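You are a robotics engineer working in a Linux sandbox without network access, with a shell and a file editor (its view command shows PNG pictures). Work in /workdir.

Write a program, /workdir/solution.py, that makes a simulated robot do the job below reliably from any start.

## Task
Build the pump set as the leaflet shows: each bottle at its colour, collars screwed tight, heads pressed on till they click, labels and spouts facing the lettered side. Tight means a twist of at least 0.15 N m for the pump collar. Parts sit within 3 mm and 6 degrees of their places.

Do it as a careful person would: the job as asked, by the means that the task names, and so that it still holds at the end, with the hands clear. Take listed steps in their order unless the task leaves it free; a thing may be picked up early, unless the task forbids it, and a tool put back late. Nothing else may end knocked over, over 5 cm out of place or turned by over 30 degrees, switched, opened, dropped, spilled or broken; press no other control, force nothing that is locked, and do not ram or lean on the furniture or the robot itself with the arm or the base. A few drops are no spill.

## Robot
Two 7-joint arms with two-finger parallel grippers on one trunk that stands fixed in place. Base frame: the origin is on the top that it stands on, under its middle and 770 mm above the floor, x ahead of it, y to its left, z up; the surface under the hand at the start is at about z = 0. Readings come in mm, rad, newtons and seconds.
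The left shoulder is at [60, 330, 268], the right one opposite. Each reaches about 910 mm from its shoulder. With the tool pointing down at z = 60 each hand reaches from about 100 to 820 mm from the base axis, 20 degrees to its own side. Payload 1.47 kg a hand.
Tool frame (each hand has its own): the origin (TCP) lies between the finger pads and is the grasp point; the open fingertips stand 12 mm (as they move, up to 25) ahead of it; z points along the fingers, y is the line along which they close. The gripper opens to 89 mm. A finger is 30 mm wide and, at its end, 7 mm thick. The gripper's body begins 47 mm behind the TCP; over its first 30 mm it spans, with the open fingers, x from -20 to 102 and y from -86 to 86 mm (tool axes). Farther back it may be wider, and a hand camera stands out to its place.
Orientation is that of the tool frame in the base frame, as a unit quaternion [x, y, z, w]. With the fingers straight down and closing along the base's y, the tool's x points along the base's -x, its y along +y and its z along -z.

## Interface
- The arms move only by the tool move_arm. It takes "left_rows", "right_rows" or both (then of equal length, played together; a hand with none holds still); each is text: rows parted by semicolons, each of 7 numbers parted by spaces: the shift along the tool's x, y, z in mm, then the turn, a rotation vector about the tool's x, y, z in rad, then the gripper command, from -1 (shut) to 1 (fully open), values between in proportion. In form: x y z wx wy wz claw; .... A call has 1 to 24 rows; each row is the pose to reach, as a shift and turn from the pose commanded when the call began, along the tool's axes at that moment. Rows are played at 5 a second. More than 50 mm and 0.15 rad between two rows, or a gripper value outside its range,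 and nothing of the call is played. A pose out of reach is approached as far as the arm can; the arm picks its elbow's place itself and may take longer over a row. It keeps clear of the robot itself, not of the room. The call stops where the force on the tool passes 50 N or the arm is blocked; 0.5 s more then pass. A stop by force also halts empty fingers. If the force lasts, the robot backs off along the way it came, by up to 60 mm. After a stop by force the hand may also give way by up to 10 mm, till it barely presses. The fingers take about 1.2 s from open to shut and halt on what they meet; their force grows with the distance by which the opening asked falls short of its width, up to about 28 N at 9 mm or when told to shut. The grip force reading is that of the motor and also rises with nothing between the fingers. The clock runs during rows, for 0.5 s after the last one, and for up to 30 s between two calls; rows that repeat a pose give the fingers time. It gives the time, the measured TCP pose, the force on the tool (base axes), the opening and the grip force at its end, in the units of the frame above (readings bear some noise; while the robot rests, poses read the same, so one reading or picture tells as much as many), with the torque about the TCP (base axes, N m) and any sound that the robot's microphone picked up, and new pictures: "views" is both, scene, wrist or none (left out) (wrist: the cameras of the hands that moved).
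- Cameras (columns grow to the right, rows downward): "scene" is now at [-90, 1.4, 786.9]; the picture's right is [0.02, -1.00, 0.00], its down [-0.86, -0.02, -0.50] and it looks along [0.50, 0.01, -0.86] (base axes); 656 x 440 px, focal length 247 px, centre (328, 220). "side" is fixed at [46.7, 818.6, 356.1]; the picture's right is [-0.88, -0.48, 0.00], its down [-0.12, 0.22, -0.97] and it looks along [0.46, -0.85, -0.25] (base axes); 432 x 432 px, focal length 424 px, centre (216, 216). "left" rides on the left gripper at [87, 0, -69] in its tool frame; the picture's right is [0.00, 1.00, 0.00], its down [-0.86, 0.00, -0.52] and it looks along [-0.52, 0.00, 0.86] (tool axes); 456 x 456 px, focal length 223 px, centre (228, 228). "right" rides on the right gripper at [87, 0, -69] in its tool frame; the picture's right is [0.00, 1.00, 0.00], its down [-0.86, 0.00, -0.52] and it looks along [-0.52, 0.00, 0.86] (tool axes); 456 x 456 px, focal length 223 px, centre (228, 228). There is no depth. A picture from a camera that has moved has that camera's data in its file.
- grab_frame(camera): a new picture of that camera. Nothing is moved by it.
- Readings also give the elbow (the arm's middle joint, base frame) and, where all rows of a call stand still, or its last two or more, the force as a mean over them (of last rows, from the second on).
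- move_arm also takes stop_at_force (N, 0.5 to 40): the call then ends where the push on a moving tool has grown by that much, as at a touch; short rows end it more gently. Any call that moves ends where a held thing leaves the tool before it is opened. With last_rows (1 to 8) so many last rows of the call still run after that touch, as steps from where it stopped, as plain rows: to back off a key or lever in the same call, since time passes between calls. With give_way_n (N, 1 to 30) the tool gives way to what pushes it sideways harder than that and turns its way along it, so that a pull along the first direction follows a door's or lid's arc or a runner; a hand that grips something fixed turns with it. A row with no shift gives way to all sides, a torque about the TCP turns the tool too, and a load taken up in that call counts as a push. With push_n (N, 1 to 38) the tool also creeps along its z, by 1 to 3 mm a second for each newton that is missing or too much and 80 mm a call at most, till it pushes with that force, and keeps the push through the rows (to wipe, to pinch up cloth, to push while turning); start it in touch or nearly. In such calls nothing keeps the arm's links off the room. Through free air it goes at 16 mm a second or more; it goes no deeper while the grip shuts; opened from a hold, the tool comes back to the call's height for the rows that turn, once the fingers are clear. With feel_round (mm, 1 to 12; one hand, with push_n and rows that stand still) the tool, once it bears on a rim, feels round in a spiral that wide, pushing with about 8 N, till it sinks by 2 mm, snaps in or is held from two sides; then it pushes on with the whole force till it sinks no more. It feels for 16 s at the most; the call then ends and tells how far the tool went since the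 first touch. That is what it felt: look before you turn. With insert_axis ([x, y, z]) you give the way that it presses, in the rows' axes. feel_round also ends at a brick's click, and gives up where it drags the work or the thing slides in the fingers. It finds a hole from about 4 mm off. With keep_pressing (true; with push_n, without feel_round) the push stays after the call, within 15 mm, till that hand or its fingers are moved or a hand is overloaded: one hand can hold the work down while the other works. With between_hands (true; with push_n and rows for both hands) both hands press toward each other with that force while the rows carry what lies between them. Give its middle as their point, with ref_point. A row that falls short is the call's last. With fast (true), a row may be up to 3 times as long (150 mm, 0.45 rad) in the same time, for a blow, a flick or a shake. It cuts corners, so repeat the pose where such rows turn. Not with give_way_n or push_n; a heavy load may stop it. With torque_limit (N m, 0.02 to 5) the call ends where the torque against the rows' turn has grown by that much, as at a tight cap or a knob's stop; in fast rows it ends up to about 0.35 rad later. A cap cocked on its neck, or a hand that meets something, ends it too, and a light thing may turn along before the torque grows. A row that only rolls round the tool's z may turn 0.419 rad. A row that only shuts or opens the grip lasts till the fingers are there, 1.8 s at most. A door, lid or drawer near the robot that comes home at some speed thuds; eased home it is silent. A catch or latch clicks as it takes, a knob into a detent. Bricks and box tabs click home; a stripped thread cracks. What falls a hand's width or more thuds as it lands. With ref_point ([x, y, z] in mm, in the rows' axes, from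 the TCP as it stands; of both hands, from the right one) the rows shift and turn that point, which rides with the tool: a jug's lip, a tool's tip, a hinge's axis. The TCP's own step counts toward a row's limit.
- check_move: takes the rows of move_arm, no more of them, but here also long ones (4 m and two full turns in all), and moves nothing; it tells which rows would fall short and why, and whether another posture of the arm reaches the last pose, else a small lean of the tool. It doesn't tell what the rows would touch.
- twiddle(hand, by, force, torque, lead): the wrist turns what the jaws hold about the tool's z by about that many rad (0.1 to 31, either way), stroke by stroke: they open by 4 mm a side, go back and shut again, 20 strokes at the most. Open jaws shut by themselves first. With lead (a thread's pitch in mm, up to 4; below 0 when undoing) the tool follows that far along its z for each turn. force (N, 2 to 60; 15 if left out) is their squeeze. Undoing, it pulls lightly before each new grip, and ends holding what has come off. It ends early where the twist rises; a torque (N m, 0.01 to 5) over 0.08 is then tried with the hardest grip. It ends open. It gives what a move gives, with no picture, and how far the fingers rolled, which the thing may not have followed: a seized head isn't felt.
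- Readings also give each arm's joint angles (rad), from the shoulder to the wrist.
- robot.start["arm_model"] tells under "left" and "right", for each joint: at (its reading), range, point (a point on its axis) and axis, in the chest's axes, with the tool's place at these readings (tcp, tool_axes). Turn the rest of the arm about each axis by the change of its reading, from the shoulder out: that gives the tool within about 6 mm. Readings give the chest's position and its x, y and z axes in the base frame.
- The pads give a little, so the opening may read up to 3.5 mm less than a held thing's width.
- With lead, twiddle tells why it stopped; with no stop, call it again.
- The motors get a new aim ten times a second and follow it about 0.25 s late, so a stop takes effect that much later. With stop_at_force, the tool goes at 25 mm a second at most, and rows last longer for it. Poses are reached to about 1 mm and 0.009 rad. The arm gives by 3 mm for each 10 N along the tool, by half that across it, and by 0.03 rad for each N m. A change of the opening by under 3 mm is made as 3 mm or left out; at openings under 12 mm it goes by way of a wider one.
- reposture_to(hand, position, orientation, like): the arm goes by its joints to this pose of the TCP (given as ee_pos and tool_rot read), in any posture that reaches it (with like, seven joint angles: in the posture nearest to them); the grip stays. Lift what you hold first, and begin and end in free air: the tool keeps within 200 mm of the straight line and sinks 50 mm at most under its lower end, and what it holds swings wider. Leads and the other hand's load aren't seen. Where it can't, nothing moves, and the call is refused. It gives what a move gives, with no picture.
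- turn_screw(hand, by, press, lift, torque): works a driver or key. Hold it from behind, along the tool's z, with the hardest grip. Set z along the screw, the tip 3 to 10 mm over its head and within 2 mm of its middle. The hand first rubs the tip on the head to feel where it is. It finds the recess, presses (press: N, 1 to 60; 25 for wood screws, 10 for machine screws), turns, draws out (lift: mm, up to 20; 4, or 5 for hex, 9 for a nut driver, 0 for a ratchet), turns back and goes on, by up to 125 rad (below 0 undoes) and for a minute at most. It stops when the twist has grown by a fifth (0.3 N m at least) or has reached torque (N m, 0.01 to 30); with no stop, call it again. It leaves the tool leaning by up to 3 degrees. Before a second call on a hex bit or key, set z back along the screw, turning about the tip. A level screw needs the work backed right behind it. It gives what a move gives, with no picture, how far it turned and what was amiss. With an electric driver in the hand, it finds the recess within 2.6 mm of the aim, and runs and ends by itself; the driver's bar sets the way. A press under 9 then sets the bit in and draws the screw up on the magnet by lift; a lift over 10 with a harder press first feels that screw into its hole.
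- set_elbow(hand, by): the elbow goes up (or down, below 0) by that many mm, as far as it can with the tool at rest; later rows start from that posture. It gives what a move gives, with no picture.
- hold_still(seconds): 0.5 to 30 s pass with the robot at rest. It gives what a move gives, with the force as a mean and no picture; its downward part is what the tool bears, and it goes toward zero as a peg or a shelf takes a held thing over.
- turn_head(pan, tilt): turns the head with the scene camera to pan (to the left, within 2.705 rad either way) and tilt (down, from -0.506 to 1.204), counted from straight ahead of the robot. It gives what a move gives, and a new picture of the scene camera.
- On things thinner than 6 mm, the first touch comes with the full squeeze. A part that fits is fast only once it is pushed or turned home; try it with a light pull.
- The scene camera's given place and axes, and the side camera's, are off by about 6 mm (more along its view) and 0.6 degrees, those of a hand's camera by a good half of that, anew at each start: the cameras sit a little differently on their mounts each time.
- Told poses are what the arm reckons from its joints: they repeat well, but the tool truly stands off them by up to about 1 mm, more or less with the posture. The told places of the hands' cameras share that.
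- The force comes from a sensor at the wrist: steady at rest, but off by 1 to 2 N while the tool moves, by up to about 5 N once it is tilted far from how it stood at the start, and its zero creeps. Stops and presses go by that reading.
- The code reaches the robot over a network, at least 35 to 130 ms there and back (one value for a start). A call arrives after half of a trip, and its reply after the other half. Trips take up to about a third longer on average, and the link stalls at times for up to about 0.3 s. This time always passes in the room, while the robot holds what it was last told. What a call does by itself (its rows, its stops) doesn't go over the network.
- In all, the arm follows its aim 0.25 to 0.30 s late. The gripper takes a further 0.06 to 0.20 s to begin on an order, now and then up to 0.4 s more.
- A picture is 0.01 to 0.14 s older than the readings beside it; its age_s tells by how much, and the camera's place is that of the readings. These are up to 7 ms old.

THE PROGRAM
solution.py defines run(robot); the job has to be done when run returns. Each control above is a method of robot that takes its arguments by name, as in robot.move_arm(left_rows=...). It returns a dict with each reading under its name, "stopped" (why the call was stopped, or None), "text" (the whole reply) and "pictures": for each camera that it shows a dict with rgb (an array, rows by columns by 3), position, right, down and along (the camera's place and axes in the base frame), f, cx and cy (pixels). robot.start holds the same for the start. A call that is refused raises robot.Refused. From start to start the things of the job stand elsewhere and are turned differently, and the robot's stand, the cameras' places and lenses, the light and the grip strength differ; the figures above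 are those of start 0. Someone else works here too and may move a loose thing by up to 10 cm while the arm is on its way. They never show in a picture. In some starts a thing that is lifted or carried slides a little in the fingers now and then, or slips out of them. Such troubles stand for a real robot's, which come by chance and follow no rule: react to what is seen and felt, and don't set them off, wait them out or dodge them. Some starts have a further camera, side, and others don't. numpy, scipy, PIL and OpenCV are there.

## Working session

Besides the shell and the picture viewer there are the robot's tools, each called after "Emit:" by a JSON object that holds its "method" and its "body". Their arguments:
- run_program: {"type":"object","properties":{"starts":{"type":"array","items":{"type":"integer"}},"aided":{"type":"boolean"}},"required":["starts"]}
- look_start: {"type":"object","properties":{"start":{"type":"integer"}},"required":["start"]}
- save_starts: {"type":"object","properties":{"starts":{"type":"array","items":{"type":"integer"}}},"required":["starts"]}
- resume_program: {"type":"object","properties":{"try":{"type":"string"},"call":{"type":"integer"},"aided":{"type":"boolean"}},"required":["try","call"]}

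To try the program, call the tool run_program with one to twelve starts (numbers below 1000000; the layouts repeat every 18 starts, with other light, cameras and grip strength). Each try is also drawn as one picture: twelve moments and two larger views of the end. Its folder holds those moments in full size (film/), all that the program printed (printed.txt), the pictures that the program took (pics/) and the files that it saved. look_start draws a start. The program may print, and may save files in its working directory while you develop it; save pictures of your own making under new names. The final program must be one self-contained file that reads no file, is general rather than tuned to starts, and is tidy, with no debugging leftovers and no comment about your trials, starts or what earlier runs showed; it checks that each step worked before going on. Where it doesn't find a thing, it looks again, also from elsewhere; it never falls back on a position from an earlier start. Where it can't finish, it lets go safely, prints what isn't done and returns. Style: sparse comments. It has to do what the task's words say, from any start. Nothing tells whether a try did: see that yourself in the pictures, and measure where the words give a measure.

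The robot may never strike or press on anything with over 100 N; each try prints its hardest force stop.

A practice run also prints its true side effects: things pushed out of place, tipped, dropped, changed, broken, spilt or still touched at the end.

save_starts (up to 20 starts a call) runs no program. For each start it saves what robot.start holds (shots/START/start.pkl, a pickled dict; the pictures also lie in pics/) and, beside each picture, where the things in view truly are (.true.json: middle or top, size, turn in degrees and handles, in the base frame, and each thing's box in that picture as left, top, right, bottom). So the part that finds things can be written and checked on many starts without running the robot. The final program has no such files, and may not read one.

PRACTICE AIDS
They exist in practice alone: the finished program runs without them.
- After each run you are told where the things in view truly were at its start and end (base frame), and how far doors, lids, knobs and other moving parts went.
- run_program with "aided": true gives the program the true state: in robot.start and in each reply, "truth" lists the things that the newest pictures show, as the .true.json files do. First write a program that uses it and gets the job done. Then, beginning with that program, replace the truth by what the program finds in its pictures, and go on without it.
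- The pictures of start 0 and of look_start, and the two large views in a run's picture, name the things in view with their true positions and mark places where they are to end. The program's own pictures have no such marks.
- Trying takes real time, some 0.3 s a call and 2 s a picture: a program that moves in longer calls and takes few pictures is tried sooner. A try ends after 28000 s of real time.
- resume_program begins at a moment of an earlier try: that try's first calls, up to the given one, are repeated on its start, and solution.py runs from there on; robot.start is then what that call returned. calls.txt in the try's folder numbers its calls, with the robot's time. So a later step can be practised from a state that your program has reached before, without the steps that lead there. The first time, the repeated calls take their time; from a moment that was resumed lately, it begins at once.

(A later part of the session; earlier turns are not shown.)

```bash
cd /workdir; cat src/70_job.py
```

```text
# ---------------------------------------------------------------- the job

# Where each hand looks the table over from: x, y and the bearing of its camera in degrees.
LOOKOUTS = {"left": [(380, 90, -20), (270, 190, -140), (440, 340, 0), (330, 400, 100)],
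            "right": [(320, -340, -100), (440, -280, 0), (260, -120, 140), (380, -20, 20)]}
HOPS = np.vstack([ring(1, 0, 6)[[0, 3, 1, 4, 2, 5]], ring(2, 0, 12)[np.arange(12) * 5 % 12]])
SLANT = 0.85
HEFT = 1.1  # a pull of more newtons than this comes from a bottle
Way = collections.namedtuple("Way", "cost index arm posture")


def lean(tool):
    return np.pi - tilt(tool)


def offers(kind, giver, opening):
    """Costs and grasps from the top that another hand, at that pose in the part's frame, leaves room for; the best first."""
    hand, found = [(finger_pads(opening) + finger_backs(opening) + PALM + LENS, giver)], []
    for grasp in kind.grasps:
        if grasp.use is TAKE:
            room = nearest(hand, np.vstack([apply(grasp.T @ shift(z=z), hand_skin(grasp.opening)) for z in (0, -30)]), 10).min()
            if room > 2.5:
                found.append((grasp.cost + np.interp(room, (2.5, 5, 10), (3, 1, 0)), grasp))
    return sorted(found, key=lambda offer: offer[0])


class Job:
    def __init__(self, robot):
        self.robot, state = robot, dict(robot.start)
        self.arms = left, right = Arm(robot, "left", state), Arm(robot, "right", state)
        left.other, right.other = right, left
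        self.world = World()
        self.surveys, self.stale, self.begun, self.calibrated = 0, True, False, set()
        self.failed = []

    # ------------------------------------------------------------ getting there

    def ways(self, arms, paths, costs, width, but=None, load=(), count=10, lifts=(8, 45, 90), slant=SLANT, **options):
        """The paths of the tool that are free and within reach, with room for these lifts at their ends; the best first."""
        solids, X = self.world.solids(but), hand_skin(width)
        around = solids + [(FEET + TABLE, np.eye(4))]
        costs = np.array(costs, float) + [lean(path[-1]) for path in paths]
        for k, path in enumerate(paths):
            if lean(path[-1]) > slant or nearest(around, apply(path[-1], X), 2).min() < 1.0:
                costs[k] = np.inf
                continue
            passed = [shift(z=z) @ path[-1] for z in lifts] + [blend(path[0], path[-1], part) for part in (0.35, 0.7)]
            passed += [shift(z=z) @ path[0] for z in (0, 55)]
            room = nearest(around, np.vstack([apply(T, X[::2]) for T in passed]), 12).min()
            costs[k] += np.inf if room < 2 else np.interp(room, (2, 5, 10), (4, 1.5, 0))
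            costs[k] += 6 * (nearest([(FEET, np.eye(4))], apply(path[-1], X[::2]), 15).min() < 14)
        found = []
        for arm in arms:
            own = costs + [2.0 * sum(name == arm.name and gap(T, path[-1]) < 8 and norm(rotvec(inv(T) @ path[-1])) < 0.5
                                     for name, T in self.failed) for path in paths]
            own += 0.4 * (not arm.other.aside) + max(-arm.side * paths[0][-1][1, 3], 0) / 400
            order = [k for k in np.argsort(own) if own[k] < np.inf]
            if norm(paths[0][-1][:2, 3] - arm.chain.points[0, :2]) < 820:
                for first in range(0, min(len(order), 3 * count), count):
                    some = order[first:first + count]
                    extra, postures = arm.postures([paths[k] for k in some], solids, width, load, **options)
                    found += [Way(own[k] + c, k, arm, q) for k, c, q in zip(some, extra, postures) if c < np.inf]
                    if extra.min() < 2:
                        break
        return sorted(found, key=lambda way: way.cost)

    def park(self, arm):
        if not arm.aside:
            arm.travel(arm.rest, self.world.solids())

    def go(self, way):
        self.park(way.arm.other)
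        way.arm.travel(way.posture, self.world.solids())

    def peek(self, arms, target, bearing, out, up, screens=()):
        """A picture of a point past the screens, taken from about that bearing; none if no hand can get there."""
        paths, costs = [], []
        for turn, rise, more in itertools.product((0, -0.45, 0.45, -0.9, 0.9), (0, 50, 100), (0, 80) if screens else [0]):
            T = upright(target + apply(spin(bearing + turn), (out + more, 0, up + rise)), bearing + turn)
            hidden = hidden_share(screens, (T @ CAMERA)[:3, 3], target)
            if hidden < 0.5:
                paths.append([T])
                costs.append(1.5 * abs(turn) + (rise + more) / 50 + 8 * hidden)
        for arm in arms if paths else ():
            width = arm.load.grasp.width if arm.load else arm.opening
            ways = self.ways([arm], paths, costs, width, load=arm.carried, count=5, lifts=())
            for way in [way for way in ways if abs(way.posture[4]) < 2][:1]:
                with contextlib.suppress(Setback):
                    self.go(way)
                    arm.move(paths[way.index][0])
                    return [arm.look()]
        return []

    def nearest_first(self, point):
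        """The free arms, the one that is handier for a point first."""
        return sorted((arm for arm in self.arms if not arm.load), key=lambda arm: 150 * arm.aside - arm.side * point[1])

    def circle(self, arms, target, up):
        away = target - arms[0].chain.points[0]
        views = []
        for turn in (-1.6, 0, 1.6, 3.1, 2.4, -2.4):
            if len(views) < 3:
                views += self.peek(arms, target, np.arctan2(away[1], away[0]) + turn, 0, up, self.world.fixtures())
        return views

    # ------------------------------------------------------------ looking

    def survey(self):
        """Looks the table over, each time from other places, and finds what is on it."""
        world, views = self.world, []
        aside = (0, 0, 0) if not self.surveys else np.random.default_rng(self.surveys).uniform(-1, 1, 3) * (40, 40, 0.5)
        self.surveys += 1
        for arm in self.arms:
            own = []
            if not arm.load and arm.opening < OPEN:
                arm.rise()
                arm.grip(OPEN)
            for x, y, bearing in LOOKOUTS[arm.name]:
                own += self.peek([arm], np.array([x + aside[0], y + aside[1], 0]), np.radians(bearing) + aside[2], 0, 330)
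            if own:
                balance(own)
            views += own
        world.find_fixtures(views)
        for arm in self.arms:
            if arm not in self.calibrated:
                views += self.calibrate(arm, views)
        world.track_caddy(views, (10, 6, 4, 2, 0))
        world.find_parts(views, [arm.load for arm in self.arms if arm.load], self.begun)
        for kind, k in world.due() if self.begun else ():
            top = apply(world.seat(kind, k), kind.points)[:, 2].max()
            target = apply(world.caddy, (PITCH * (k - 1), 0, top - 15))
            world.search_seat(kind, k, self.circle(self.nearest_first(target) or self.arms, target, 110))
        self.stale = False

    def calibrate(self, arm, views):
        world = self.world
        away = world.caddy[:3, 3] - arm.chain.points[0]
        near = [view for turn in (-2.1, 0, 2.1)
                for view in self.peek([arm], world.caddy[:3, 3], np.arctan2(away[1], away[0]) + turn, 0, 150)]
        fit = len(near) > 1 and calibrate(near, [view for view in views if view.mount is arm.mount], world.caddy)
        if not fit or fit.support < 0.75:
            arm.mount.T = arm.mount.told.copy()
            raise Surprise("the caddy isn't where it was seen")
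        world.caddy = fit.T
        self.calibrated.add(arm)
        return near

    def examine(self, part):
        """Makes sure how a loose part lies, and which face of a bottle has the label."""
        world, kind = self.world, part.kind
        arms, screens = self.nearest_first(part.centre), world.screens(part)
        if not part.sure:
            close = self.circle(arms, part.centre, 0.5 * kind.length + 70)
            views = (close + best_views(part.views, part.centre, 0.4 * kind.length, world.fixtures()))[:5]
            fit = len(views) > 1 and identify(kind, views, part.centre, screens, world.floors(part.centre))
            if not fit or fit.support < 0.5:
                world.refuted.append((kind, part.centre))
                raise Surprise("the %s isn't where it was seen" % kind.name)
            part.T, part.views, part.sure = level(kind, fit.T), close + part.views, True
        if kind in BOTTLES:
            part.T, margin = face_label(kind.tint, part.T, part.views, screens)
            for side in (1, -1, 1):
                if margin < 0.2:
                    facing = -part.T[:3, 1] if abs(part.T[2, 1]) < 0.7 else side * part.T[:3, 0]
                    part.views = part.views + self.peek(arms, part.centre, np.arctan2(facing[1], facing[0]), 90, 110)
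                    part.T, margin = face_label(kind.tint, part.T, part.views, screens)

    def check_load(self, arm):
        """Makes sure how the part sits in the fingers; returns the picture."""
        part, view = arm.load, arm.look()
        if abs(arm.width - part.grasp.width) > 5:
            self.put_down(arm)
            raise Surprise("the %s has turned in the fingers" % part.kind.name)
        part.follow_in_hand(view)
        if part.kind is HEADS and part.grasp.use is TAKE and abs(part.T[1, 2]) > 0.07:
            self.put_down(arm)
            raise Setback("the head sits crooked in the fingers")
        return view

    # ------------------------------------------------------------ fetching

    def ways_in(self, arm, kind, k, grasp, tool):
        """The ways to a part's place with the tool at that pose in the part's frame, and the part's turn for each."""
        seat, turns = self.world.seat(kind, k), [spin(a) for a in angles(12 if kind.round else 1)]
        paths = [[shift(z=kind.entry + 10) @ seat @ turn @ tool, seat @ turn @ tool] for turn in turns]
        across = [0.5 * kind.round * abs((turn @ tool)[0, 0]) for turn in turns]
        ways = self.ways([arm], paths, across, grasp.opening, load=apply(inv(tool), kind.corners), count=6)
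        return [(way, turns[way.index]) for way in ways]

    def plan(self, part, k):
        """The best way to take a part, so that one hand or the other can bring it to its place."""
        kind, screens = part.kind, self.world.screens(part)
        best, onward = (np.inf, None, None), {}
        known = ([] if self.world.roofed(part) else kind.grasps) + pinches(kind, part.T)
        for (use, opening), grasps in itertools.groupby(known, lambda grasp: (grasp.use, grasp.opening)):
            grasps = [grasp for grasp in grasps if grasp.cost < best[0] and lean(part.T @ grasp.T) < SLANT
                      and nearest([(kind.pieces, inv(grasp.T))], hand_skin(opening), 2).min() > 1]
            if not grasps:
                continue
            paths = [[part.T @ grasp.T @ grasp.back, part.T @ grasp.T] for grasp in grasps]
            costs = [grasp.cost + 2 * (not in_sight(screens, (path[0] @ CAMERA)[:3, 3], apply(part.T, [grasp.pinch]))[0])
                     for grasp, path in zip(grasps, paths)]
            load = apply(inv(grasps[0].T), kind.corners) if use is TAKE else ()
            for way in self.ways(self.arms, paths, costs, opening, part, load, lifts=[4] if use is CLEAR else (8, 45, 90)):
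                grasp, cost = grasps[way.index], way.cost
                if use is TAKE and cost + 0.3 < best[0]:
                    key = way.arm, (round(grasp.T[2, 0], 2), grasp.cost) if kind.round else way.index
                    if key not in onward:
                        onward[key] = min([w.cost for w, _ in self.ways_in(way.arm, kind, k, grasp, grasp.T)] + [np.inf])
                    cost += onward[key]
                elif use is GIVE and cost + 0.3 < best[0]:
                    cost += min([extra for extra, _ in offers(kind, grasp.T, grasp.opening)] + [np.inf])
                if cost + 0.3 < best[0]:
                    best = cost, way, grasp
        return best[1:]

    def fetch(self, kind, k):
        """Picks up a part of this kind; returns the arm that holds it."""
        parts = sorted((part for part in self.world.loose if part.kind is kind),
                       key=lambda part: (sum(gap(T, part.T) < 60 for _, T in self.failed), not part.sure, tilt(part.T) > 0.1))
        for part in [part for part in parts if gap(part.T, self.world.seat(kind, k)) < 40] or parts:
            self.examine(part)
            way, grasp = self.plan(part, k)
            if way:
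                self.failed.append((way.arm.name, part.T @ grasp.T))
                self.pick(part, way, grasp)
                self.failed.pop()
                return way.arm
        if parts:
            self.drag(parts[0])
        raise Surprise("no %s is %s" % (kind.name, "within reach" if parts else "in sight"))

    def drag(self, part):
        """Draws a low part that no hand can grip toward the open, with a fingertip on its top."""
        top = (*apply(part.T, (0, 0, part.kind.waist))[:2], apply(part.T, part.kind.corners)[:, 2].max())
        paths = [[pose(top, a * EZ) @ shift(-out) @ spin(-pitch, EY) @ DOWN @ shift(16, 0, -reach(0)) for out in (70, 0)]
                 for pitch in (0.5, 0.8, 0.95, 1.1) for a in angles(24)]
        costs = 3 - nearest(self.world.solids(part), np.array([path[0][:3, 3] for path in paths]), 60) / 20
        for way in self.ways(self.arms, paths, costs, 0, part, lifts=[10], slant=1.2)[:1] if top[2] < 60 else ():
            arm, (start, touch) = way.arm, paths[way.index]
            self.go(way)
            arm.grip(0)
            arm.reach(shift(z=10) @ start)
            arm.reach(shift(z=10) @ touch, step=15, stop_at_force=5)
            arm.move(shift(z=-12) @ touch, step=1.5, stop_at_force=2.5)
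            arm.move(shift(z=-0.5) @ arm.aim, shift(z=-0.5) @ start @ inv(touch) @ arm.aim, step=8, stop_at_force=12)
            arm.move(shift(z=10) @ arm.aim, shift(z=20) @ start)

    def pick(self, part, way, grasp):
        arm, world = way.arm, self.world
        self.go(way)
        world.track(part, [arm.look()], (5, 3, 2, 0))
        arm.reach(part.T @ grasp.T @ grasp.back, opening=grasp.opening)
        world.track(part, [arm.look()], (4, 3, 2, 1, 0))
        idle = arm.push
        self.take(arm, part.kind, grasp, part.T)
        world.loose.remove(part)
        part.origin, part.grasp, part.T, arm.load, self.begun = part.T, grasp, inv(grasp.T), part, True
        if grasp.use is CLEAR:
            arm.move(shift(z=4) @ arm.aim, shift(z=4) @ arm.aim @ grasp.back, step=10)
        elif not self.lift(arm, 20, idle):
            arm.press(14, wiggle=0.13)
            self.let_go(arm, grasp)
            raise Surprise("a head is stuck on its stem")

    def lift(self, arm, height, idle):
        """Lifts the load and tells whether it came free. A head that takes its bottle along is set back."""
< truncated lines 270-286 >
...ef let_go(self, arm, grasp):
        arm.load = None
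        arm.grip(grasp.opening)
        arm.move(arm.aim @ shift(z=-15), arm.aim @ grasp.back, step=12)

    def hand_over(self, giver, k):
        """Passes a part that is held by its lower end to the other hand; returns that hand."""
        part, taker, solids = giver.load, giver.other, self.world.solids()
        kind, standoff = part.kind, shift(z=-70)
        meetings = [frame((330, 0, 320), (np.sin(swing), taker.side * np.cos(swing), rise), EX) @ spin(a)
                    @ pose(-part.grasp.pinch) for swing in (0, -0.6) for rise in (0, 0.9) for a in angles(8)]
        giving, postures = giver.postures([[M @ inv(part.T)] for M in meetings], solids, giver.width, giver.carried)
        meetings = [(giving[i], meetings[i], postures[i]) for i in np.argsort(giving)[:14] if giving[i] < np.inf]
        best = np.inf, None, None
        for cost, grasp in offers(kind, inv(part.T), part.grasp.opening)[:10] if meetings else ():
            if cost + 2 < best[0]:
                cost += min([way.cost for way, _ in self.ways_in(taker, kind, k, grasp, grasp.T)] + [np.inf])
            if cost + 2 < best[0]:
                taking, _ = taker.postures([[M @ grasp.T @ standoff, M @ grasp.T] for _, M, _ in meetings], solids, grasp.opening,
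                                           beside=giver.rest)
                best = min([best] + [(cost + c + own, grasp, q) for (c, _, q), own in zip(meetings, taking)],
                           key=lambda entry: entry[0])
        cost, grasp, posture = best
        if cost == np.inf:
            self.put_down(giver)
            raise Setback("the %s can't be passed on" % kind.name)
        self.go(Way(cost, 0, giver, posture))
        self.check_load(giver)
        goal = giver.T @ part.T @ grasp.T
        taker.grip(grasp.opening)
        costs, postures = taker.postures([[goal @ standoff, goal]], solids, grasp.opening, beside=giver.q)
        if costs[0] == np.inf:
            raise Setback("the other hand can't reach the %s" % kind.name)
        taker.travel(postures[0], solids)
        taker.reach(goal @ standoff)
        taker.move(goal @ shift(z=-28), step=10)
        taker.move(goal, step=6, stop_at_force=5)
        if gap(taker.T, goal) > 3 or not grasp.holds(taker.grip(0)):
            self.let_go(taker, grasp)
            taker.move(taker.T @ grasp.back)
            raise Setback("the %s wasn't taken over" % kind.name)
        self.let_go(giver, part.grasp)
        part.grasp, part.T, taker.load = grasp, inv(grasp.T), part
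        giver.move(giver.T @ shift(z=-30))
        return taker

    def put_down(self, arm):
        """Sets what the hand holds on a free spot of the table."""
        part, kind = arm.load, arm.load.kind
        lies = [kind.resting(turn @ pose(-kind.middle)) for turn in (np.eye(4), pose(turn=rotvec(part.origin)))]
        for spot in self.world.free_spots((330, 100 * arm.side, 0)):
            goals = [pose(spot + rise * EZ) @ spin(a) @ lie for rise in (0, 6, 12) for lie in lies for a in angles(8)]
            paths = [[shift(z=40) @ T @ inv(part.T), T @ inv(part.T)] for T in goals]
            ways = self.ways([arm], paths, np.repeat((0, 3, 6), 16), part.grasp.opening, load=arm.carried)
            if ways:
                break
        else:
            raise Setback("there is no place for the %s" % kind.name)
        self.go(ways[0])
        start, end = paths[ways[0].index]
        arm.move(start)
        arm.move(shift(z=-3) @ end, step=5, stop_at_force=3)
        self.world.loose.append(Part(kind, kind.resting(arm.T @ part.T), [], False))
        self.let_go(arm, part.grasp)

    # ------------------------------------------------------------ building

    def aim(self, kind, k, view):
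        """The pose that a part is to take, on the axis of what is there already."""
        world = self.world
        world.track_caddy([view])
        seat = world.seat(kind, k)
        if world.stacks[k]:
            under = world.stacks[k][-1]
            fit = world.on_seat(under, k, [view], slack=(0.7, 0.7, 0.2, 0.002, 0.002, 0.03))
            if fit.support > 0.5:
                seat[:2, 3] = fit.T[:2, 3]
        return seat

    def lower(self, arm, goal):
        """Lowers the load to its place; where it catches, it is lifted and tried a little aside. Tells whether it went in."""
        kind, idle = arm.load.kind, arm.push

        def left():
            return arm.T[2, 3] - goal[2, 3]

        arm.move(shift(z=-2.5) @ goal, step=5, stop_at_force=4)
        if left() < kind.drop and (kind is not HEADS or self.on_stem(arm, idle)):
            return True
        for hop in HOPS:
            caught, aside = left(), pose(kind.play * hop) @ goal
            arm.move(shift(z=2) @ arm.aim, shift(z=caught + 2) @ aside)
            arm.move(shift(z=caught - 3.6) @ aside, step=1.4, stop_at_force=3)
            if left() < caught - 1.6 or left() < kind.drop < caught:
                arm.move(shift(z=-2.5) @ aside, step=5, stop_at_force=4)
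                if min(left(), caught - 7) < kind.drop:
                    return True
        return not self.lift(arm, kind.entry + 9 - min(left(), kind.entry), idle)

    def on_stem(self, arm, idle):
        """Tells a head that is on its stem from one on the stem's rim: it yields to a light push or withstands a pull."""
        if arm.press(1, force=7) > 1:
            return True
        arm.move(shift(z=3) @ arm.aim)
        held = arm.push < idle - HEFT
        arm.move(shift(z=-3) @ arm.aim, step=1.5)
        return held

    def insert(self, arm, k):
        part, world = arm.load, self.world
        kind = part.kind
        ways = self.ways_in(arm, kind, k, part.grasp, inv(part.T))
        if not ways or part.tries == 3:
            self.put_down(arm)
            raise Setback("the %s can't be brought to its place as it is held" % kind.name)
        way, turn = ways[0]
        part.tries += 1
        self.failed.append((arm.name, world.seat(kind, k) @ turn @ inv(part.T)))
        self.go(way)
        hover, clicks = shift(z=kind.entry + 9), arm.clicks
        for _ in range(4):
            goal = self.aim(kind, k, self.check_load(arm)) @ turn @ inv(part.T)
            there = gap(arm.T, hover @ goal) < 3
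            arm.reach(hover @ goal, step=30, stop_at_force=8)
            if there:
                break
        if not self.lower(arm, goal):
            raise Setback("the %s didn't go in" % kind.name)
        left = arm.T[2, 3] - goal[2, 3]
        if kind is HEADS:
            if arm.clicks == clicks:
                arm.press(left + 5)
            world.snapped[k] = arm.clicks > clicks
        elif left > 2:
            arm.move(shift(z=-left - 2.5) @ arm.aim, step=5, stop_at_force=8)
        self.let_go(arm, part.grasp)
        world.stacks[k].append(kind)
        self.check_seat(kind, k, [arm.look()])
        self.failed.pop()

    def check_seat(self, kind, k, views):
        """Makes sure that the part stayed in its place; returns its pose."""
        world = self.world
        if views:
            world.track_caddy(views)
        seat, fit = world.seat(kind, k), world.on_seat(kind, k, views)
        if fit.support < 0.5 or gap(fit.T, seat) > 3:
            views = views + self.circle(self.nearest_first(seat[:3, 3]), apply(seat, kind.middle), 100)
            fit = world.near_seat(kind, k, views)
            if fit.support < 0.3 or not world.lodged(kind, k, fit.T, 4.5):
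                world.stacks[k].pop()
                world.snapped[k] = False
                if fit.support < 0.5:
                    raise Surprise("the %s isn't in its place" % kind.name)
                world.loose.append(Part(kind, fit.T, views, True))
                raise Setback("the %s sits too high" % kind.name)
        return fit.T

    def install(self, kind, k):
        if kind not in self.world.stacks[k]:
            arm = next((arm for arm in self.arms if arm.load), None) or self.fetch(kind, k)
            if arm.load.grasp.use is CLEAR:
                self.put_down(arm)
                raise Setback("the %s lies awkwardly" % kind.name)
            self.insert(self.hand_over(arm, k) if arm.load.grasp.use is GIVE else arm, k)

    def regrip(self, kind, k, roll, askew=0.0, rises=(0, -4)):
        """Takes hold, from straight above, of a part that is in its place; returns the arm, the grasp and the part's pose."""
        world = self.world
        grasps = [grasp for grasp in kind.grasps if grasp.cost == 0]
        seat = world.seat(kind, k) @ spin(askew)
        ways = self.ways(self.nearest_first(seat[:3, 3]), [[seat @ grasp.T @ grasp.back, seat @ grasp.T] for grasp in grasps],
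                         np.zeros(len(grasps)), grasps[0].opening, (kind, k), count=16, roll=roll)
        if not ways:
            raise Setback("the %s is out of reach" % kind.name)
        arm, grasp = ways[0].arm, grasps[ways[0].index]
        self.go(ways[0])
        world.track_caddy([arm.look()])
        arm.reach(world.seat(kind, k) @ spin(askew) @ grasp.T @ grasp.back, opening=grasp.opening)
        view = arm.look()
        world.track_caddy([view])
        fit = world.on_seat(kind, k, [view], rises, (0.7, 0.7, 1, 0.001, 0.001, 0.1))
        if abs(heading(inv(seat) @ fit.T)) > 0.3:
            raise Setback("the %s isn't turned as it seemed" % kind.name)
        self.take(arm, kind, grasp, fit.T)
        return arm, grasp, fit.T

    def tighten(self, k):
        arm, grasp, _ = self.regrip(COLLARS, k, (0, 3.5))
        for _ in range(7):
            if "torque" in (arm.roll(1, 0.25, push_n=4, torque_limit=0.18) or ""):
                break
            arm.grip(grasp.opening)
            arm.roll(-1, 0.4)
            arm.grip(0)
        for _ in range(3):
            stopped = arm.call("twiddle", hand=arm.name, by=4, torque=0.25, lead=3)["stopped"] or ""
            if "torque" in stopped:
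                break
        arm.opening = arm.width
        arm.move(arm.T @ shift(z=-15), arm.T @ grasp.back, step=12)
        if "torque" not in stopped:
            raise Setback("a collar doesn't come tight")
        self.world.tight[k] = True
        fit = self.world.on_seat(COLLARS, k, [arm.look()], (0, THREAD))
        if fit.support > 0.6 and fit.T[2, 3] > self.world.seat(COLLARS, k)[2, 3] + 2.5:
            self.world.tight[k] = False
            raise Setback("a collar isn't all the way down")

    def check_labels(self):
        """Looks at the bottles from the lettered side, and sets any anew that shows no label there."""
        world = self.world
        for k, kind in enumerate(BOTTLES):
            self.install(kind, k)
        front, arms = -world.caddy[:3, 1], self.nearest_first(world.caddy[:3, 3])
        views = self.peek(arms, apply(world.caddy, (0, 0, 80)), np.arctan2(front[1], front[0]), 100, 130)
        if views:
            world.track_caddy(views)
        for k, kind in enumerate(BOTTLES):
            seat = world.seat(kind, k)
            if between(face_label(kind.tint, seat, views, world.screens((kind, k)))[0][:3, 1], seat[:3, 1]) > 1:
                world.stacks[k].pop()
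                world.loose.append(Part(kind, seat, views, True))
                raise Setback("the %s's label faces another way" % kind.name)

    def fit_head(self, k):
        """Puts a head on. One that hasn't clicked is wiggled straight, and then pressed with the shut fingers."""
        world = self.world
        self.install(HEADS, k)
        if world.snapped[k]:
            return
        seat, T = world.seat(HEADS, k), self.check_seat(HEADS, k, [])
        rise = T[2, 3] - seat[2, 3]
        arm, grasp, _ = self.regrip(HEADS, k, (-0.2, 0.2), heading(inv(seat) @ T), [rise])
        clicks = arm.clicks
        arm.press(rise + 3, wiggle=0.13)
        self.let_go(arm, grasp)
        if arm.clicks == clicks:
            top = upright(apply(seat, (0, 0, HEAD[1].points[:, 2].max() + reach(0))), heading(arm.T))
            arm.move(shift(z=25) @ top, opening=0)
            arm.move(top, step=2, stop_at_force=3)
            arm.press(rise + 3)
            arm.move(shift(z=25) @ top)
            arm.grip(40)
        if arm.clicks == clicks and gap(self.check_seat(HEADS, k, []), seat) > 2.5:
            raise Setback("a head doesn't click")
        world.snapped[k] = True

    def point_spout(self, k):
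        world = self.world
        self.fit_head(k)
        for _ in range(3):
            seat = world.seat(HEADS, k)
            arms, front = self.nearest_first(seat[:3, 3]), -seat[:3, 1]
            views = self.peek(arms, apply(seat, HEADS.middle), np.arctan2(front[1], front[0]), 0, 70)
            askew = heading(inv(seat) @ self.check_seat(HEADS, k, views))
            if abs(askew) < 0.045:
                return
            arm, grasp, T = self.regrip(HEADS, k, (0, askew), askew)
            arm.move(arm.aim @ spin(heading(inv(world.seat(HEADS, k)) @ T)))
            self.let_go(arm, grasp)
        raise Setback("a spout stays askew")

    def persist(self, step, *arguments):
        """Tries a step until it works; returns why it was given up, if it was."""
        for _ in range(14):
            try:
                if self.stale:
                    self.survey()
                return step(*arguments)
            except (Setback, self.robot.Refused, ValueError) as setback:  # ValueError: a fit with nothing to go by
                reason, self.stale = str(setback), self.stale or isinstance(setback, (Surprise, ValueError))
        return reason

    def steps(self):
        for k, kind in enumerate(BOTTLES):
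            yield "the %s in its pocket" % kind.name, self.install, kind, k
        yield "the labels to the front", self.check_labels
        for k, colour in enumerate(COLOURS):
            yield "the pump of the %s bottle" % colour, self.install, PUMPS, k
        for k, colour in enumerate(COLOURS):
            yield "the collar of the %s bottle" % colour, self.install, COLLARS, k
            yield "tightening the %s bottle's collar" % colour, self.tighten, k
        for k, colour in enumerate(COLOURS):
            yield "the head of the %s bottle" % colour, self.fit_head, k
        for k, colour in enumerate(COLOURS):
            yield "the check of the %s bottle's spout" % colour, self.point_spout, k

    def finish(self):
        for arm in self.arms:
            for _ in range(2):
                with contextlib.suppress(Setback, self.robot.Refused):
                    if arm.load:
                        self.put_down(arm)
                    self.park(arm)


def run(robot):
    job = Job(robot)
    steps = list(job.steps())
    try:
        while steps:
            reason = job.persist(*steps[0][1:])
            if reason:
                print("Gave up: %s." % reason)
                break
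            steps.pop(0)
    finally:
        job.finish()
    print("Not done: %s." % "; ".join(step[0] for step in steps) if steps else "The pump set is built.")
```

```bash
cd /workdir; sed -n 265,290p src/70_job.py; cat src/45_kinds.py
```

```text
            self.let_go(arm, grasp)
            raise Surprise("a head is stuck on its stem")

    def lift(self, arm, height, idle):
        """Lifts the load and tells whether it came free. A head that takes its bottle along is set back."""
        start = arm.aim
        arm.move(shift(z=height) @ start, step=7)
        stuck = arm.load.kind is HEADS and self.world.over_caddy(start[:3, 3]) and arm.push < idle - HEFT
        if stuck:
            arm.move(start, step=5, stop_at_force=6)
        return not stuck

    def take(self, arm, kind, grasp, T):
        """Feels its way to a part at that pose and grips it."""
        goal = T @ grasp.T
        arm.move(goal @ shift(z=-28), step=10)
        arm.move(goal, step=6, stop_at_force=6)
        if gap(arm.T, goal) > 3 or not grasp.holds(arm.grip(0)):
            self.let_go(arm, grasp)
            raise Surprise("the %s wasn't taken" % kind.name)

    def let_go(self, arm, grasp):
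        arm.load = None
        arm.grip(grasp.opening)
        arm.move(arm.aim @ shift(z=-15), arm.aim @ grasp.back, step=12)



# ---------------------------------------------------------------- the parts

DOWN = frame((0, 0, 0), -EZ, EX)


TAKE, GIVE, CLEAR = "to put it in its place", "to pass it to the other hand", "to get it out of a tight spot"


class Grasp:
    """A pinch on a part's axis at a height, so far from the pads' middle line and tips.

    T is the tool in the part's frame, and back the step from there to where the approach begins.
    """

    def __init__(self, use, width, play, height, turn, aside, inset, cost, standoff=45):
        self.use, self.width, self.opening, self.cost = use, width, width + 2 * play, cost
        self.back = shift(z=-standoff)
        self.pinch = np.array([0, 0, height], float)
        self.T = pose(self.pinch) @ turn @ DOWN @ shift(aside, 0, inset - reach(width))

    def holds(self, width):
        """Whether the shut fingers have the part as meant. One that is only cleared may turn in them."""
        return (4 if self.use is CLEAR else self.width - 4) < width < self.width + 4


def takes(width, play, depths, azimuths):
    """Grasps from the part's top. A pitched pad has the axis near its low corner."""
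    return [Grasp(TAKE, width, play, height, spin(azimuth) @ spin(pitch, EY), (inset - 15) * 2 * pitch, inset,
                  0.5 * i + 2 * abs(pitch) + extra)
            for i, (height, inset) in enumerate(depths) for azimuth, extra in azimuths for pitch in (0, -0.25, 0.25, -0.5, 0.5)]


def gives(width, play, depths, count):
    """Grasps that leave the part's top free."""
    return [Grasp(GIVE, width, play, height, spin(azimuth) @ spin(pitch, EY), (15 - edge) * np.clip(2 * np.sin(pitch), -1, 1),
                  inset, 4 + i + 16 * max(np.cos(pitch), 0) ** 2)
            for i, (height, edge, inset) in enumerate(depths) for azimuth in angles(count)
            for pitch in np.radians([70, 80, 90, 105, 120, 140, 160, 180, 200, 220, 240, 255, 270, 280, 290])]


def ends(length):
    """Grasps on both ends of a lying part."""
    return [Grasp(CLEAR, length, 4.5, length / 2, spin(azimuth) @ spin(side * np.pi / 2, EX), 0, inset, 10 - 0.4 * inset)
            for inset in (1, -2, -4.5) for azimuth in angles(24) for side in (-1, 1)]


def pinches(kind, T):
    """Narrow grasps on a part as it lies, which lean away from something beside or above it."""
    X, (x, y, _) = apply(T, skin(kind.pieces, 2)), apply(T, (0, 0, kind.waist))
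    found, deepest = [], max(X[:, 2].min() + 2.5, X[:, 2].max() - 40)
    for azimuth, z in itertools.product(angles(24), {deepest, max(deepest, BOARD_TOP + 3)}):
        middle = pose((x, y, z), azimuth * EZ)
        along, across, _ = apply(inv(middle), X).T
        across = across[np.abs(along) < 24]
        turn, width = inv(T) @ middle @ shift(y=(across.min() + across.max()) / 2), round(np.ptp(across))
        found += [Grasp(CLEAR, width, 3, 0, turn @ shift(side * corner) @ spin(side * pitch, EY),
                        -16 * side, 0, 12 + 0.08 * width + 0.1 * corner * pitch, 45 + 80 * pitch)
                  for side in (-1, 1)
                  for pitch, corner in ((0.1, 14), (0.25, 22), (0.25, 10), (0.4, 16), (0.6, 6), (0.8, 0), (0.8, 9))]
    return sorted((grasp for grasp in found if grasp.opening < OPEN), key=lambda grasp: grasp.opening)


class Kind:
    """A sort of part: its shape, its looks, the ways it can lie (lean and roll), and how it is handled.

    level is the height of its origin once in place, entry how far above that it begins to engage,
    drop the height from which nothing more can catch it, and play how far off its axis it still goes in.
    """

    def __init__(self, name, pieces, probes, lies, period, waist, level, entry, drop, play, grasps):
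        self.name, self.pieces, self.probes, self.tint = name, pieces, probes, probes[0][0]
        self.period, self.waist, self.grasps = period, waist, grasps
        self.level, self.entry, self.drop, self.play = level, entry, drop, play
        self.points = np.vstack([piece.points for piece in pieces])
        self.middle = np.array([0, 0, (self.points[:, 2].min() + self.points[:, 2].max()) / 2])
        self.length, self.round = float(np.ptp(self.points, axis=0).max()), period < 1
        self.corners = skin(pieces, 22)
        self.rests = [self.resting(spin(lean, EX) @ spin(roll) @ pose(-self.middle)) for lean, roll in lies]

    def resting(self, T):
        return shift(z=-apply(T, self.points)[:, 2].min()) @ T

    def apart(self, A, B):
        """The angle between two poses, leaving out turns that the shape doesn't show."""
        D = inv(A) @ B
        return np.hypot(tilt(D), wrap(np.arctan2(D[1, 0] - D[0, 1], D[0, 0] + D[1, 1]), self.period))

    def turns(self, count, floors, rests=None):
        return [shift(z=z) @ spin(a) @ rest for z in floors for rest in rests or self.rests for a in angles(count)
                if a < self.period - 0.01 or 0.1 < tilt(rest) < 3]


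def bottle(colour):
    inside = np.vstack([box((-17, 17), (-17, 17), (8, 50, 76, 90)), ring(11, 104, 4)])
    outside = np.vstack([box((-31, 31), (-14, 14), (20, 90)), box((-30, 30), (-30, 30), (20, 90)), pad((-20, 20), (-9, 9), 108),
                         pad((-10, 10), (-10, 10), -9), [(0, 0, 120)] * 2])
    probes = [(colour, 1, inside), (colour, -0.8, outside), ("hole", 0.25, ring(5, 112, 4)),
              ("white", 0.3, box((-12, 12), (-12, 12), (54, 76))), ("white", -0.3, outside)]
    return Kind(colour + " bottle", BOTTLE, probes, [(0, 0), (0.22, 0), (0.22, np.pi / 4), (np.pi / 2, 0)], np.pi / 2,
                waist=46.5, level=12, entry=28, drop=20, play=2,
                grasps=takes(48, 8, [(80, 13)], [(a, 0) for a in angles(4)]) + gives(48, 8, [(30, 15, 12), (42, 15, 8)], 4))


ALL_ROUND = [(a, 0) for a in angles(16)]
BOTTLES = [bottle(colour) for colour in COLOURS]
PUMPS = Kind("pump", PUMP, [("white", 1, box([0], [0], (-80, -60, -40, -25, -15, -5, 0, 5, 15, 28))),
                            ("white", -1, box((-17, 17), [0], (-80, -55, -30, -10, 12, 30)))],
             [(1.48, 0)], 0.1, waist=-5, level=124, entry=97, drop=15, play=3,
             grasps=takes(14.3, 8, [(12, 7.5)], ALL_ROUND) + gives(15, 6, [(-14, 6, 5)], 24))
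COLLARS = Kind("collar", COLLAR, [("grey", 1, ring(12.5, 18, 10)), ("dark", 0.6, ring(3, 18, 4)),
                                  ("dark", -0.6, ring(12.5, 18, 10)), ("grey", -1, ring(25, 12, 10))],
               [(0, 0), (np.pi, 0), (np.pi / 2, 0)], 0.1, waist=10, level=116, entry=44, drop=6.5, play=0.8,
               grasps=takes(34, 5.5, [(11.5, 7), (14.5, 5)], ALL_ROUND) + gives(34, 5, [(1, 4.5, 5)], 24) + ends(20))
HEADS = Kind("head", HEAD, [("black", 1, np.vstack([lathe((4, 4), (7, 17), n=4), [(0, -17, 18.5), (0, -25, 18), (0, -33, 16)]])),
                            ("black", -1, np.vstack([ring(19, 15, 8)[[0, 1, 2, 3, 4, 5, 7]], pad((-10, 10), [-28], 17),
                                                    [(0, -19, 4), (0, 0, -7), (0, 0, 30)]]))],
             [(0, 0), (np.pi, 0)] + [(lean, s * 1.34) for lean in (1.3, 1.57) for s in (-1, 1)], 2 * np.pi,
             waist=15, level=148.8, entry=11, drop=14, play=1,
             grasps=takes(24.8, 6, [(17.5, 7.5), (18, 5)], [(s * np.pi / 2 + d, abs(d)) for s in (-1, 1) for d in (0, -0.3, 0.3)])
             + gives(17.2, 5, [(2.5, 5, 5), (3, 4, 3.2)], 36) + ends(22.8))
```

```bash
cd /workdir; cat src/60_world.py
```

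```text
# ---------------------------------------------------------------- what is where

class Part:
    """A loose part. T is its pose in the base frame or, while it is held, in the tool's."""

    def __init__(self, kind, T, views, sure):
        self.kind, self.T, self.views, self.sure = kind, T, views, sure
        self.grasp, self.origin, self.tries = None, T, 0

    @property
    def centre(self):
        return apply(self.T, self.kind.middle)

    def follow_in_hand(self, view):
        """Finds how the part sits in the fingers by now."""
        kind, taken = self.kind, inv(self.grasp.T)
        pieces = PUMP[:2] + PUMP_TOP if kind is PUMPS else kind.pieces
        bulk, twist = (HEAD[1].points, 0.06) if kind is HEADS else (kind.corners, 0)
        screens = [(finger_pads(view.width) + finger_backs(view.width) + PALM, np.eye(4))]
        wobble = 0.006 if kind in BOTTLES else 0.08
        flat, crooked = (0.3, 0.2, 2, 0.006, 0.03, 0.006), (1.5, 1, 1.5, wobble, 0.08, wobble)

        def fit(T, slack, *rounds):
            for spans in rounds:
                body = Body(pieces, T, slack, self.grasp.pinch, True, screens, twist).refine([view], spans)
                T = body.T
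            moved = min(np.linalg.norm(apply(T - before, bulk), axis=1).max() for before in (self.T, taken))
            evidence = (body.support - 0.4) * (body.count / 80 if twist else 1)
            sideways = abs(apply(T - taken, self.grasp.pinch)[0])
            body.merit = evidence - 0.09 * moved / np.sqrt(body.count + 1) - 0.015 * sideways - 0.1 * (slack is crooked)
            return body

        def leading(count):
            return sorted(fits, key=lambda body: -body.merit)[:count]

        fits = [fit(T, flat, (3, 2, 1, 0)) for T in (self.T, taken)]
        if twist:
            fits += [fit(self.T @ spin(a), flat, (3, 2, 1, 0)) for a in angles(48)]
        if leading(1)[0].support < 0.88:
            pinch = apply(self.T, self.grasp.pinch)
            fits += [fit(pose(pinch + (x, 0, z), turn * EY) @ pose(-pinch) @ T, flat, (6, 4, 3), (2, 1, 0))
                     for T in [self.T] + [body.guess for body in leading(1) if twist]
                     for x in (0, -5, 5) for z in (0, 6, 13, 20, -5) for turn in (0, -0.15, 0.15)]
            fits += [fit(body.T, crooked, (4, 3, 2, 1, 0)) for body in leading(3)]
        if leading(1)[0].support > 0.35:
            self.T = leading(1)[0].T


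def level(kind, T):
    """Stands a nearly upright part straight."""
    if tilt(T) > 0.1:
        return T
    return pose(apply(T, kind.middle), heading(T) * EZ) @ pose(-kind.middle)


class World:
    def __init__(self):
        self.caddy = self.rack = self.tray = self.leaflet = None
        self.fence = -400.0
        self.loose, self.stacks = [], [[], [], []]
        self.tight, self.snapped = [False] * 3, [False] * 3
        self.refuted = []  # kinds and places where a closer look found nothing

    def seat(self, kind, k):
        sunk = THREAD * (kind is COLLARS and self.tight[k])
        return self.caddy @ shift(PITCH * (k - 1), 0, kind.level - sunk)

    def seated(self, but=None):
        return [(kind.pieces, self.seat(kind, k)) for k, stack in enumerate(self.stacks) for kind in stack if (kind, k) != but]

    def due(self):
        """The next part to go in and the number of its bottle, if any is left."""
        k = int(np.argmin([len(stack) for stack in self.stacks]))
        return [(kind, k) for kind in [BOTTLES[k], PUMPS, COLLARS, HEADS][len(self.stacks[k]):][:1]]

    def over_caddy(self, X):
        return nearest([(CADDY[:1], self.caddy)], X * (1, 1, 0) + EZ, 9) < 5

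    def barred(self, X):
        """Whether points lie where no hand can go."""
        return (X[..., 1] < self.fence) | (nearest([(LEAFLET, self.leaflet)], X * (1, 1, 0) + EZ, 9) < 5)

    def floors(self, point):
        return (BOTTLES[0].level, CADDY_TOP) if self.over_caddy(point) else (0, BOARD_TOP)

    def roofed(self, part):
        """Whether the shelf keeps a part from being lifted straight up."""
        X = apply(part.T, part.kind.corners)
        return X[:, 2].max() < SHELF_TOP and nearest([(SHELF, self.rack)], X * (1, 1, 0) + SHELF_TOP * EZ, 9).min() < 3

    def fixtures(self):
        return [(MAST + FEET, np.eye(4)), (LEAFLET, self.leaflet), (SHELF, self.rack @ shift(z=-2))]

    def screens(self, but=None):
        """What may hide a part from a camera."""
        return (self.fixtures() + [(CADDY[:1], self.caddy)] + self.seated(but)
                + [(part.kind.pieces, part.T) for part in self.loose if part is not but and part.kind in BOTTLES])

    def solids(self, but=None):
        """What the arms have to keep clear of. The sides of the table aren't looked over, so they count as full."""
        sides = [Piece(box((100, 700), (-1000, self.fence - away), (0, high))) for away, high in ((0, 310), (170, 465))]
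        solids = [(MAST + BOUNDS + sides, np.eye(4))]
        if self.leaflet is None:
            return solids + [([Piece(box((430, 900), (-480, 700), (0, 275)))], np.eye(4))]
        solids += [(LEAFLET, self.leaflet), (RACK, self.rack), (TRAY, self.tray), (CADDY, self.caddy)]
        return solids + self.seated(but) + [(part.kind.pieces, part.T) for part in self.loose if part is not but]

    def free_spots(self, near):
        """Places on the table with room around them, the best first."""
        spots = pad(range(200, 501, 30), range(-300, 301, 30), 0)
        room = nearest(self.solids() + [(FEET, np.eye(4))], spots + 4 * EZ, 110)
        merit = np.where(room > 45, room - 0.1 * np.linalg.norm(spots - near, axis=1), -np.inf)
        while merit.max() > -np.inf:
            yield spots[merit.argmax()]
            merit[np.linalg.norm(spots - spots[merit.argmax()], axis=1) < 80] = -np.inf

    def find_fixtures(self, views):
        filled = [(colour, 0.3, pad(PITCH * (k - 1) + np.array([-17, 17]), (-17, 17), 100))
                  for k, colour in enumerate(COLOURS) if self.stacks[k]]
        score, caddy = spot(views, CADDY_PROBES + filled, angles(60), 4)
        other, rack = spot(views, RACK_PROBES, angles(60), 6)
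        if min(score, other) < 0.6:
            raise Surprise("the caddy or the rack isn't in sight")
        self.caddy, self.rack, self.tray = caddy, rack, spot(views, TRAY_PROBES, angles(72)[:36], 4)[1]
        if self.leaflet is None:
            self.fence = rack[1, 3] - 230
        self.leaflet = spot(views, LEAFLET_PROBES, np.radians(np.arange(-130, -49, 4)), 8)[1]

    def track_caddy(self, views, spans=(6, 4, 2, 0)):
        fit = Body(CADDY, self.caddy, (3, 3, 0.2, 0.001, 0.001, 0.03), screens=self.fixtures() + self.seated())
        if fit.refine(views, spans).support < 0.5:
            raise Surprise("the caddy has moved")
        self.caddy = fit.T

    def find_parts(self, views, held, anywhere):
        """Makes a new list of the loose parts; anywhere, bottles are also sought on the caddy."""
        high, slack = [view for view in views if view.eye[2] > 350], (10, 10, 0.5, 0.001, 0.001, 0.1)
        self.rack, self.tray = [Body(pieces, T, slack, screens=self.fixtures()).refine(high, (10, 6, 4, 2, 0)).T
                                for pieces, T in ((RACK_FACES, self.rack), (TRAY, self.tray))]
        self.loose = []
        for x in (-PUMP_PITCH, 0, PUMP_PITCH):
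            T = self.rack @ shift(x, SHELF_Y, SHELF_TOP)
            near = best_views(views, T[:3, 3], 20)
            fit = Body(PUMP[2:], T, (3, 3, 0.3, 0.003, 0.003, 0)).refine(near, (5, 3, 2, 0))
            if fit.support > 0.45:
                self.loose.append(Part(PUMPS, fit.T, near, True))
        for kind in BOTTLES + [PUMPS, COLLARS, HEADS]:
            if self.missing(kind, held):
                self.loose += self.search(kind, self.missing(kind, held), views, anywhere and kind in BOTTLES)

    def missing(self, kind, held):
        known = [part.kind for part in self.loose + held] + sum(self.stacks, [])
        return max((1 if kind in BOTTLES else 3) - known.count(kind), 0)

    def sightings(self, kind, count, views, on_caddy):
        """The scores and centres of what looks most like such a part."""
        screens, large = self.screens(), kind.length > 100
        floors = self.floors(self.caddy[:3, 3]) if on_caddy else [BOARD_TOP / 2]
        area = (self.caddy[:2, 3] - 120, self.caddy[:2, 3] + 120) if on_caddy else FLOOR
        turns = kind.turns(24 if large else 12, floors)
        scores, places = sweep(views, kind.probes, turns, *area, 5 if kind in BOTTLES else 3, screens)
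        X = np.dstack([places, np.full(places.shape[:2], floors[-1] + 26)])
        scores[:, (nearest(screens, X, 9) < 6) | self.barred(X) | (self.over_caddy(X) != on_caddy)] = -9
        return [(score, apply(T, kind.middle)) for score, T in peaks(scores, places, turns, count, 60 if large else 28)
                if score > 0.25]

    def search(self, kind, count, views, anywhere):
        screens, found = self.screens(), []
        refuted = [place for other, place in self.refuted if other is kind]
        sightings = self.sightings(kind, count + 2 + min(len(refuted), 3), views, False)
        for score, centre in sightings + (self.sightings(kind, 2, views, True) if anywhere else []):
            near = best_views(views, centre, 0.4 * kind.length, self.fixtures())
            if near and sum(sure for _, sure, _ in found) < count:
                fit = identify(kind, near, centre, screens, self.floors(centre))
                part = Part(kind, level(kind, fit.T), views if kind in BOTTLES else near,
                            fit.support > 0.65 and tilt(fit.T) < 0.1 and len(near) > 1)
                doubt = sum(norm(part.centre - place) < 25 for place in refuted) + (len(near) < 2)
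                apart = all(norm(part.centre - other.centre) > 15 for other in self.loose + [entry[2] for entry in found])
                if fit.merit + score > 1.1 and apart and not self.barred(part.centre):
                    found.append((fit.merit + 0.5 * score - 0.4 * doubt, fit.support > 0.7 and not doubt, part))
        return [part for _, _, part in sorted(found, key=lambda entry: -entry[0])[:count]]

    def track(self, part, views, spans):
        """Follows a loose part in new pictures."""
        kind, lean = part.kind, 0.004 if tilt(part.T) < 0.02 else 0.02
        pieces = PUMP_TOP if kind is PUMPS and part.T[2, 3] > SHELF_TOP + 5 else kind.pieces
        fit = Body(pieces, part.T, (2, 2, 0.4, lean, lean, 0.05), kind.middle, screens=self.screens(part))
        if fit.refine(views, spans).count > 15:
            if fit.support < 0.45:
                raise Surprise("the %s has moved" % kind.name)
            part.T = fit.T

    def on_seat(self, kind, k, views, rises=(0,), slack=(0.7, 0.7, 2, 0.005, 0.005, 0.1)):
        """Fits a part at or over its place on a bottle."""
        pieces = PUMP_TOP if kind is PUMPS else kind.pieces
        screens = [(CADDY[:1], self.caddy)] + self.seated((kind, k))

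        def fit(T):
            return Body(pieces, T, slack, kind.middle, screens=screens).refine(views)

        best = max((fit(shift(z=rise) @ self.seat(kind, k)) for rise in rises), key=lambda body: body.support)
        if kind is HEADS:
            best = max((fit(best.guess @ spin(a)) for a in angles(48)), key=lambda body: body.count * (body.support - 0.4))
        if kind is PUMPS and looks(views, "white", apply(best.T, ring(5, 1, 8))) < 0.4:
            best.support = 0.0  # a bare neck has much the same outline
        return best

    def near_seat(self, kind, k, views):
        return self.on_seat(kind, k, views, (0, 5, 12, 28), (3, 3, 4, 0.1, 0.1, 0.2))

    def lodged(self, kind, k, T, within):
        """Whether a part at that pose is in its place. A head also counts while it is only stuck on its stem."""
        x, y, z = (T - self.seat(kind, k))[:3, 3]
        if kind is HEADS:
            return np.hypot(x, y) < within and z < kind.entry - 1.5
        return norm((x, y, z)) < within

    def search_seat(self, kind, k, views):
        """Takes note of a part that has come to lie in its place or just over it."""
        fit = self.near_seat(kind, k, views)
        if fit.support > 0.55:
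            self.loose = [part for part in self.loose if part.kind is not kind or gap(part.T, fit.T) > 30]
            if self.lodged(kind, k, fit.T, 2.5) and (tilt(fit.T) < 0.05 or kind is HEADS):
                self.stacks[k].append(kind)
            else:
                self.loose.append(Part(kind, fit.T, views, True))
```

```bash
cd /workdir; ls runs/048_start234 runs/048_start234/film; cat runs/048_start234/printed.txt | tail; awk '/^  #/{n=$1} /^!!|^\*\*/{print n,$0}' runs/048_start234/log.txt
```

```text
runs/048_start234:
calls.txt
film
film.png
log.txt
pics
printed.txt
shots.pkl
snaps.pkl
solution.py

runs/048_start234/film:
00_0s.png
01_51s.png
02_85s.png
03_175s.png
04_275s.png
05_425s.png
06_597s.png
07_883s.png
08_1093s.png
09_1362s.png
10_1592s.png
11_1897s.png
[1181] no collar is within reach
[1287] the collar isn't where it was seen
[1393] no collar is within reach
[1497] no collar is within reach
[1581] no collar is within reach
[1680] no collar is within reach
[1780] no collar is within reach
[1884] no collar is within reach
Gave up: no collar is within reach.
Not done: the collar of the orange bottle; tightening the orange bottle's collar; the head of the teal bottle; the head of the purple bottle; the head of the orange bottle; the check of the teal bottle's spout; the check of the purple bottle's spout; the check of the orange bottle's spout.
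#341 !! Surprise ('the collar slipped from the fingers',) swing<travel<go<insert<install
#395 !! Surprise ('no collar is within reach',) fetch<install
#445 !! Surprise ('no collar is within reach',) fetch<install
#495 !! Surprise ('no collar is within reach',) fetch<install
#545 !! Surprise ('no collar is within reach',) fetch<install
#597 !! Surprise ("the collar isn't where it was seen",) examine<fetch<install
#650 !! Surprise ('no collar is within reach',) fetch<install
#702 !! Surprise ("the collar isn't where it was seen",) examine<fetch<install
#752 !! Surprise ('no collar is within reach',) fetch<install
#802 !! Surprise ('no collar is within reach',) fetch<install
#841 !! Surprise ('no collar is within reach',) fetch<install
#890 !! Surprise ('no collar is within reach',) fetch<install
#940 !! Surprise ('no collar is within reach',) fetch<install
#990 !! Surprise ('no collar is within reach',) fetch<install
```

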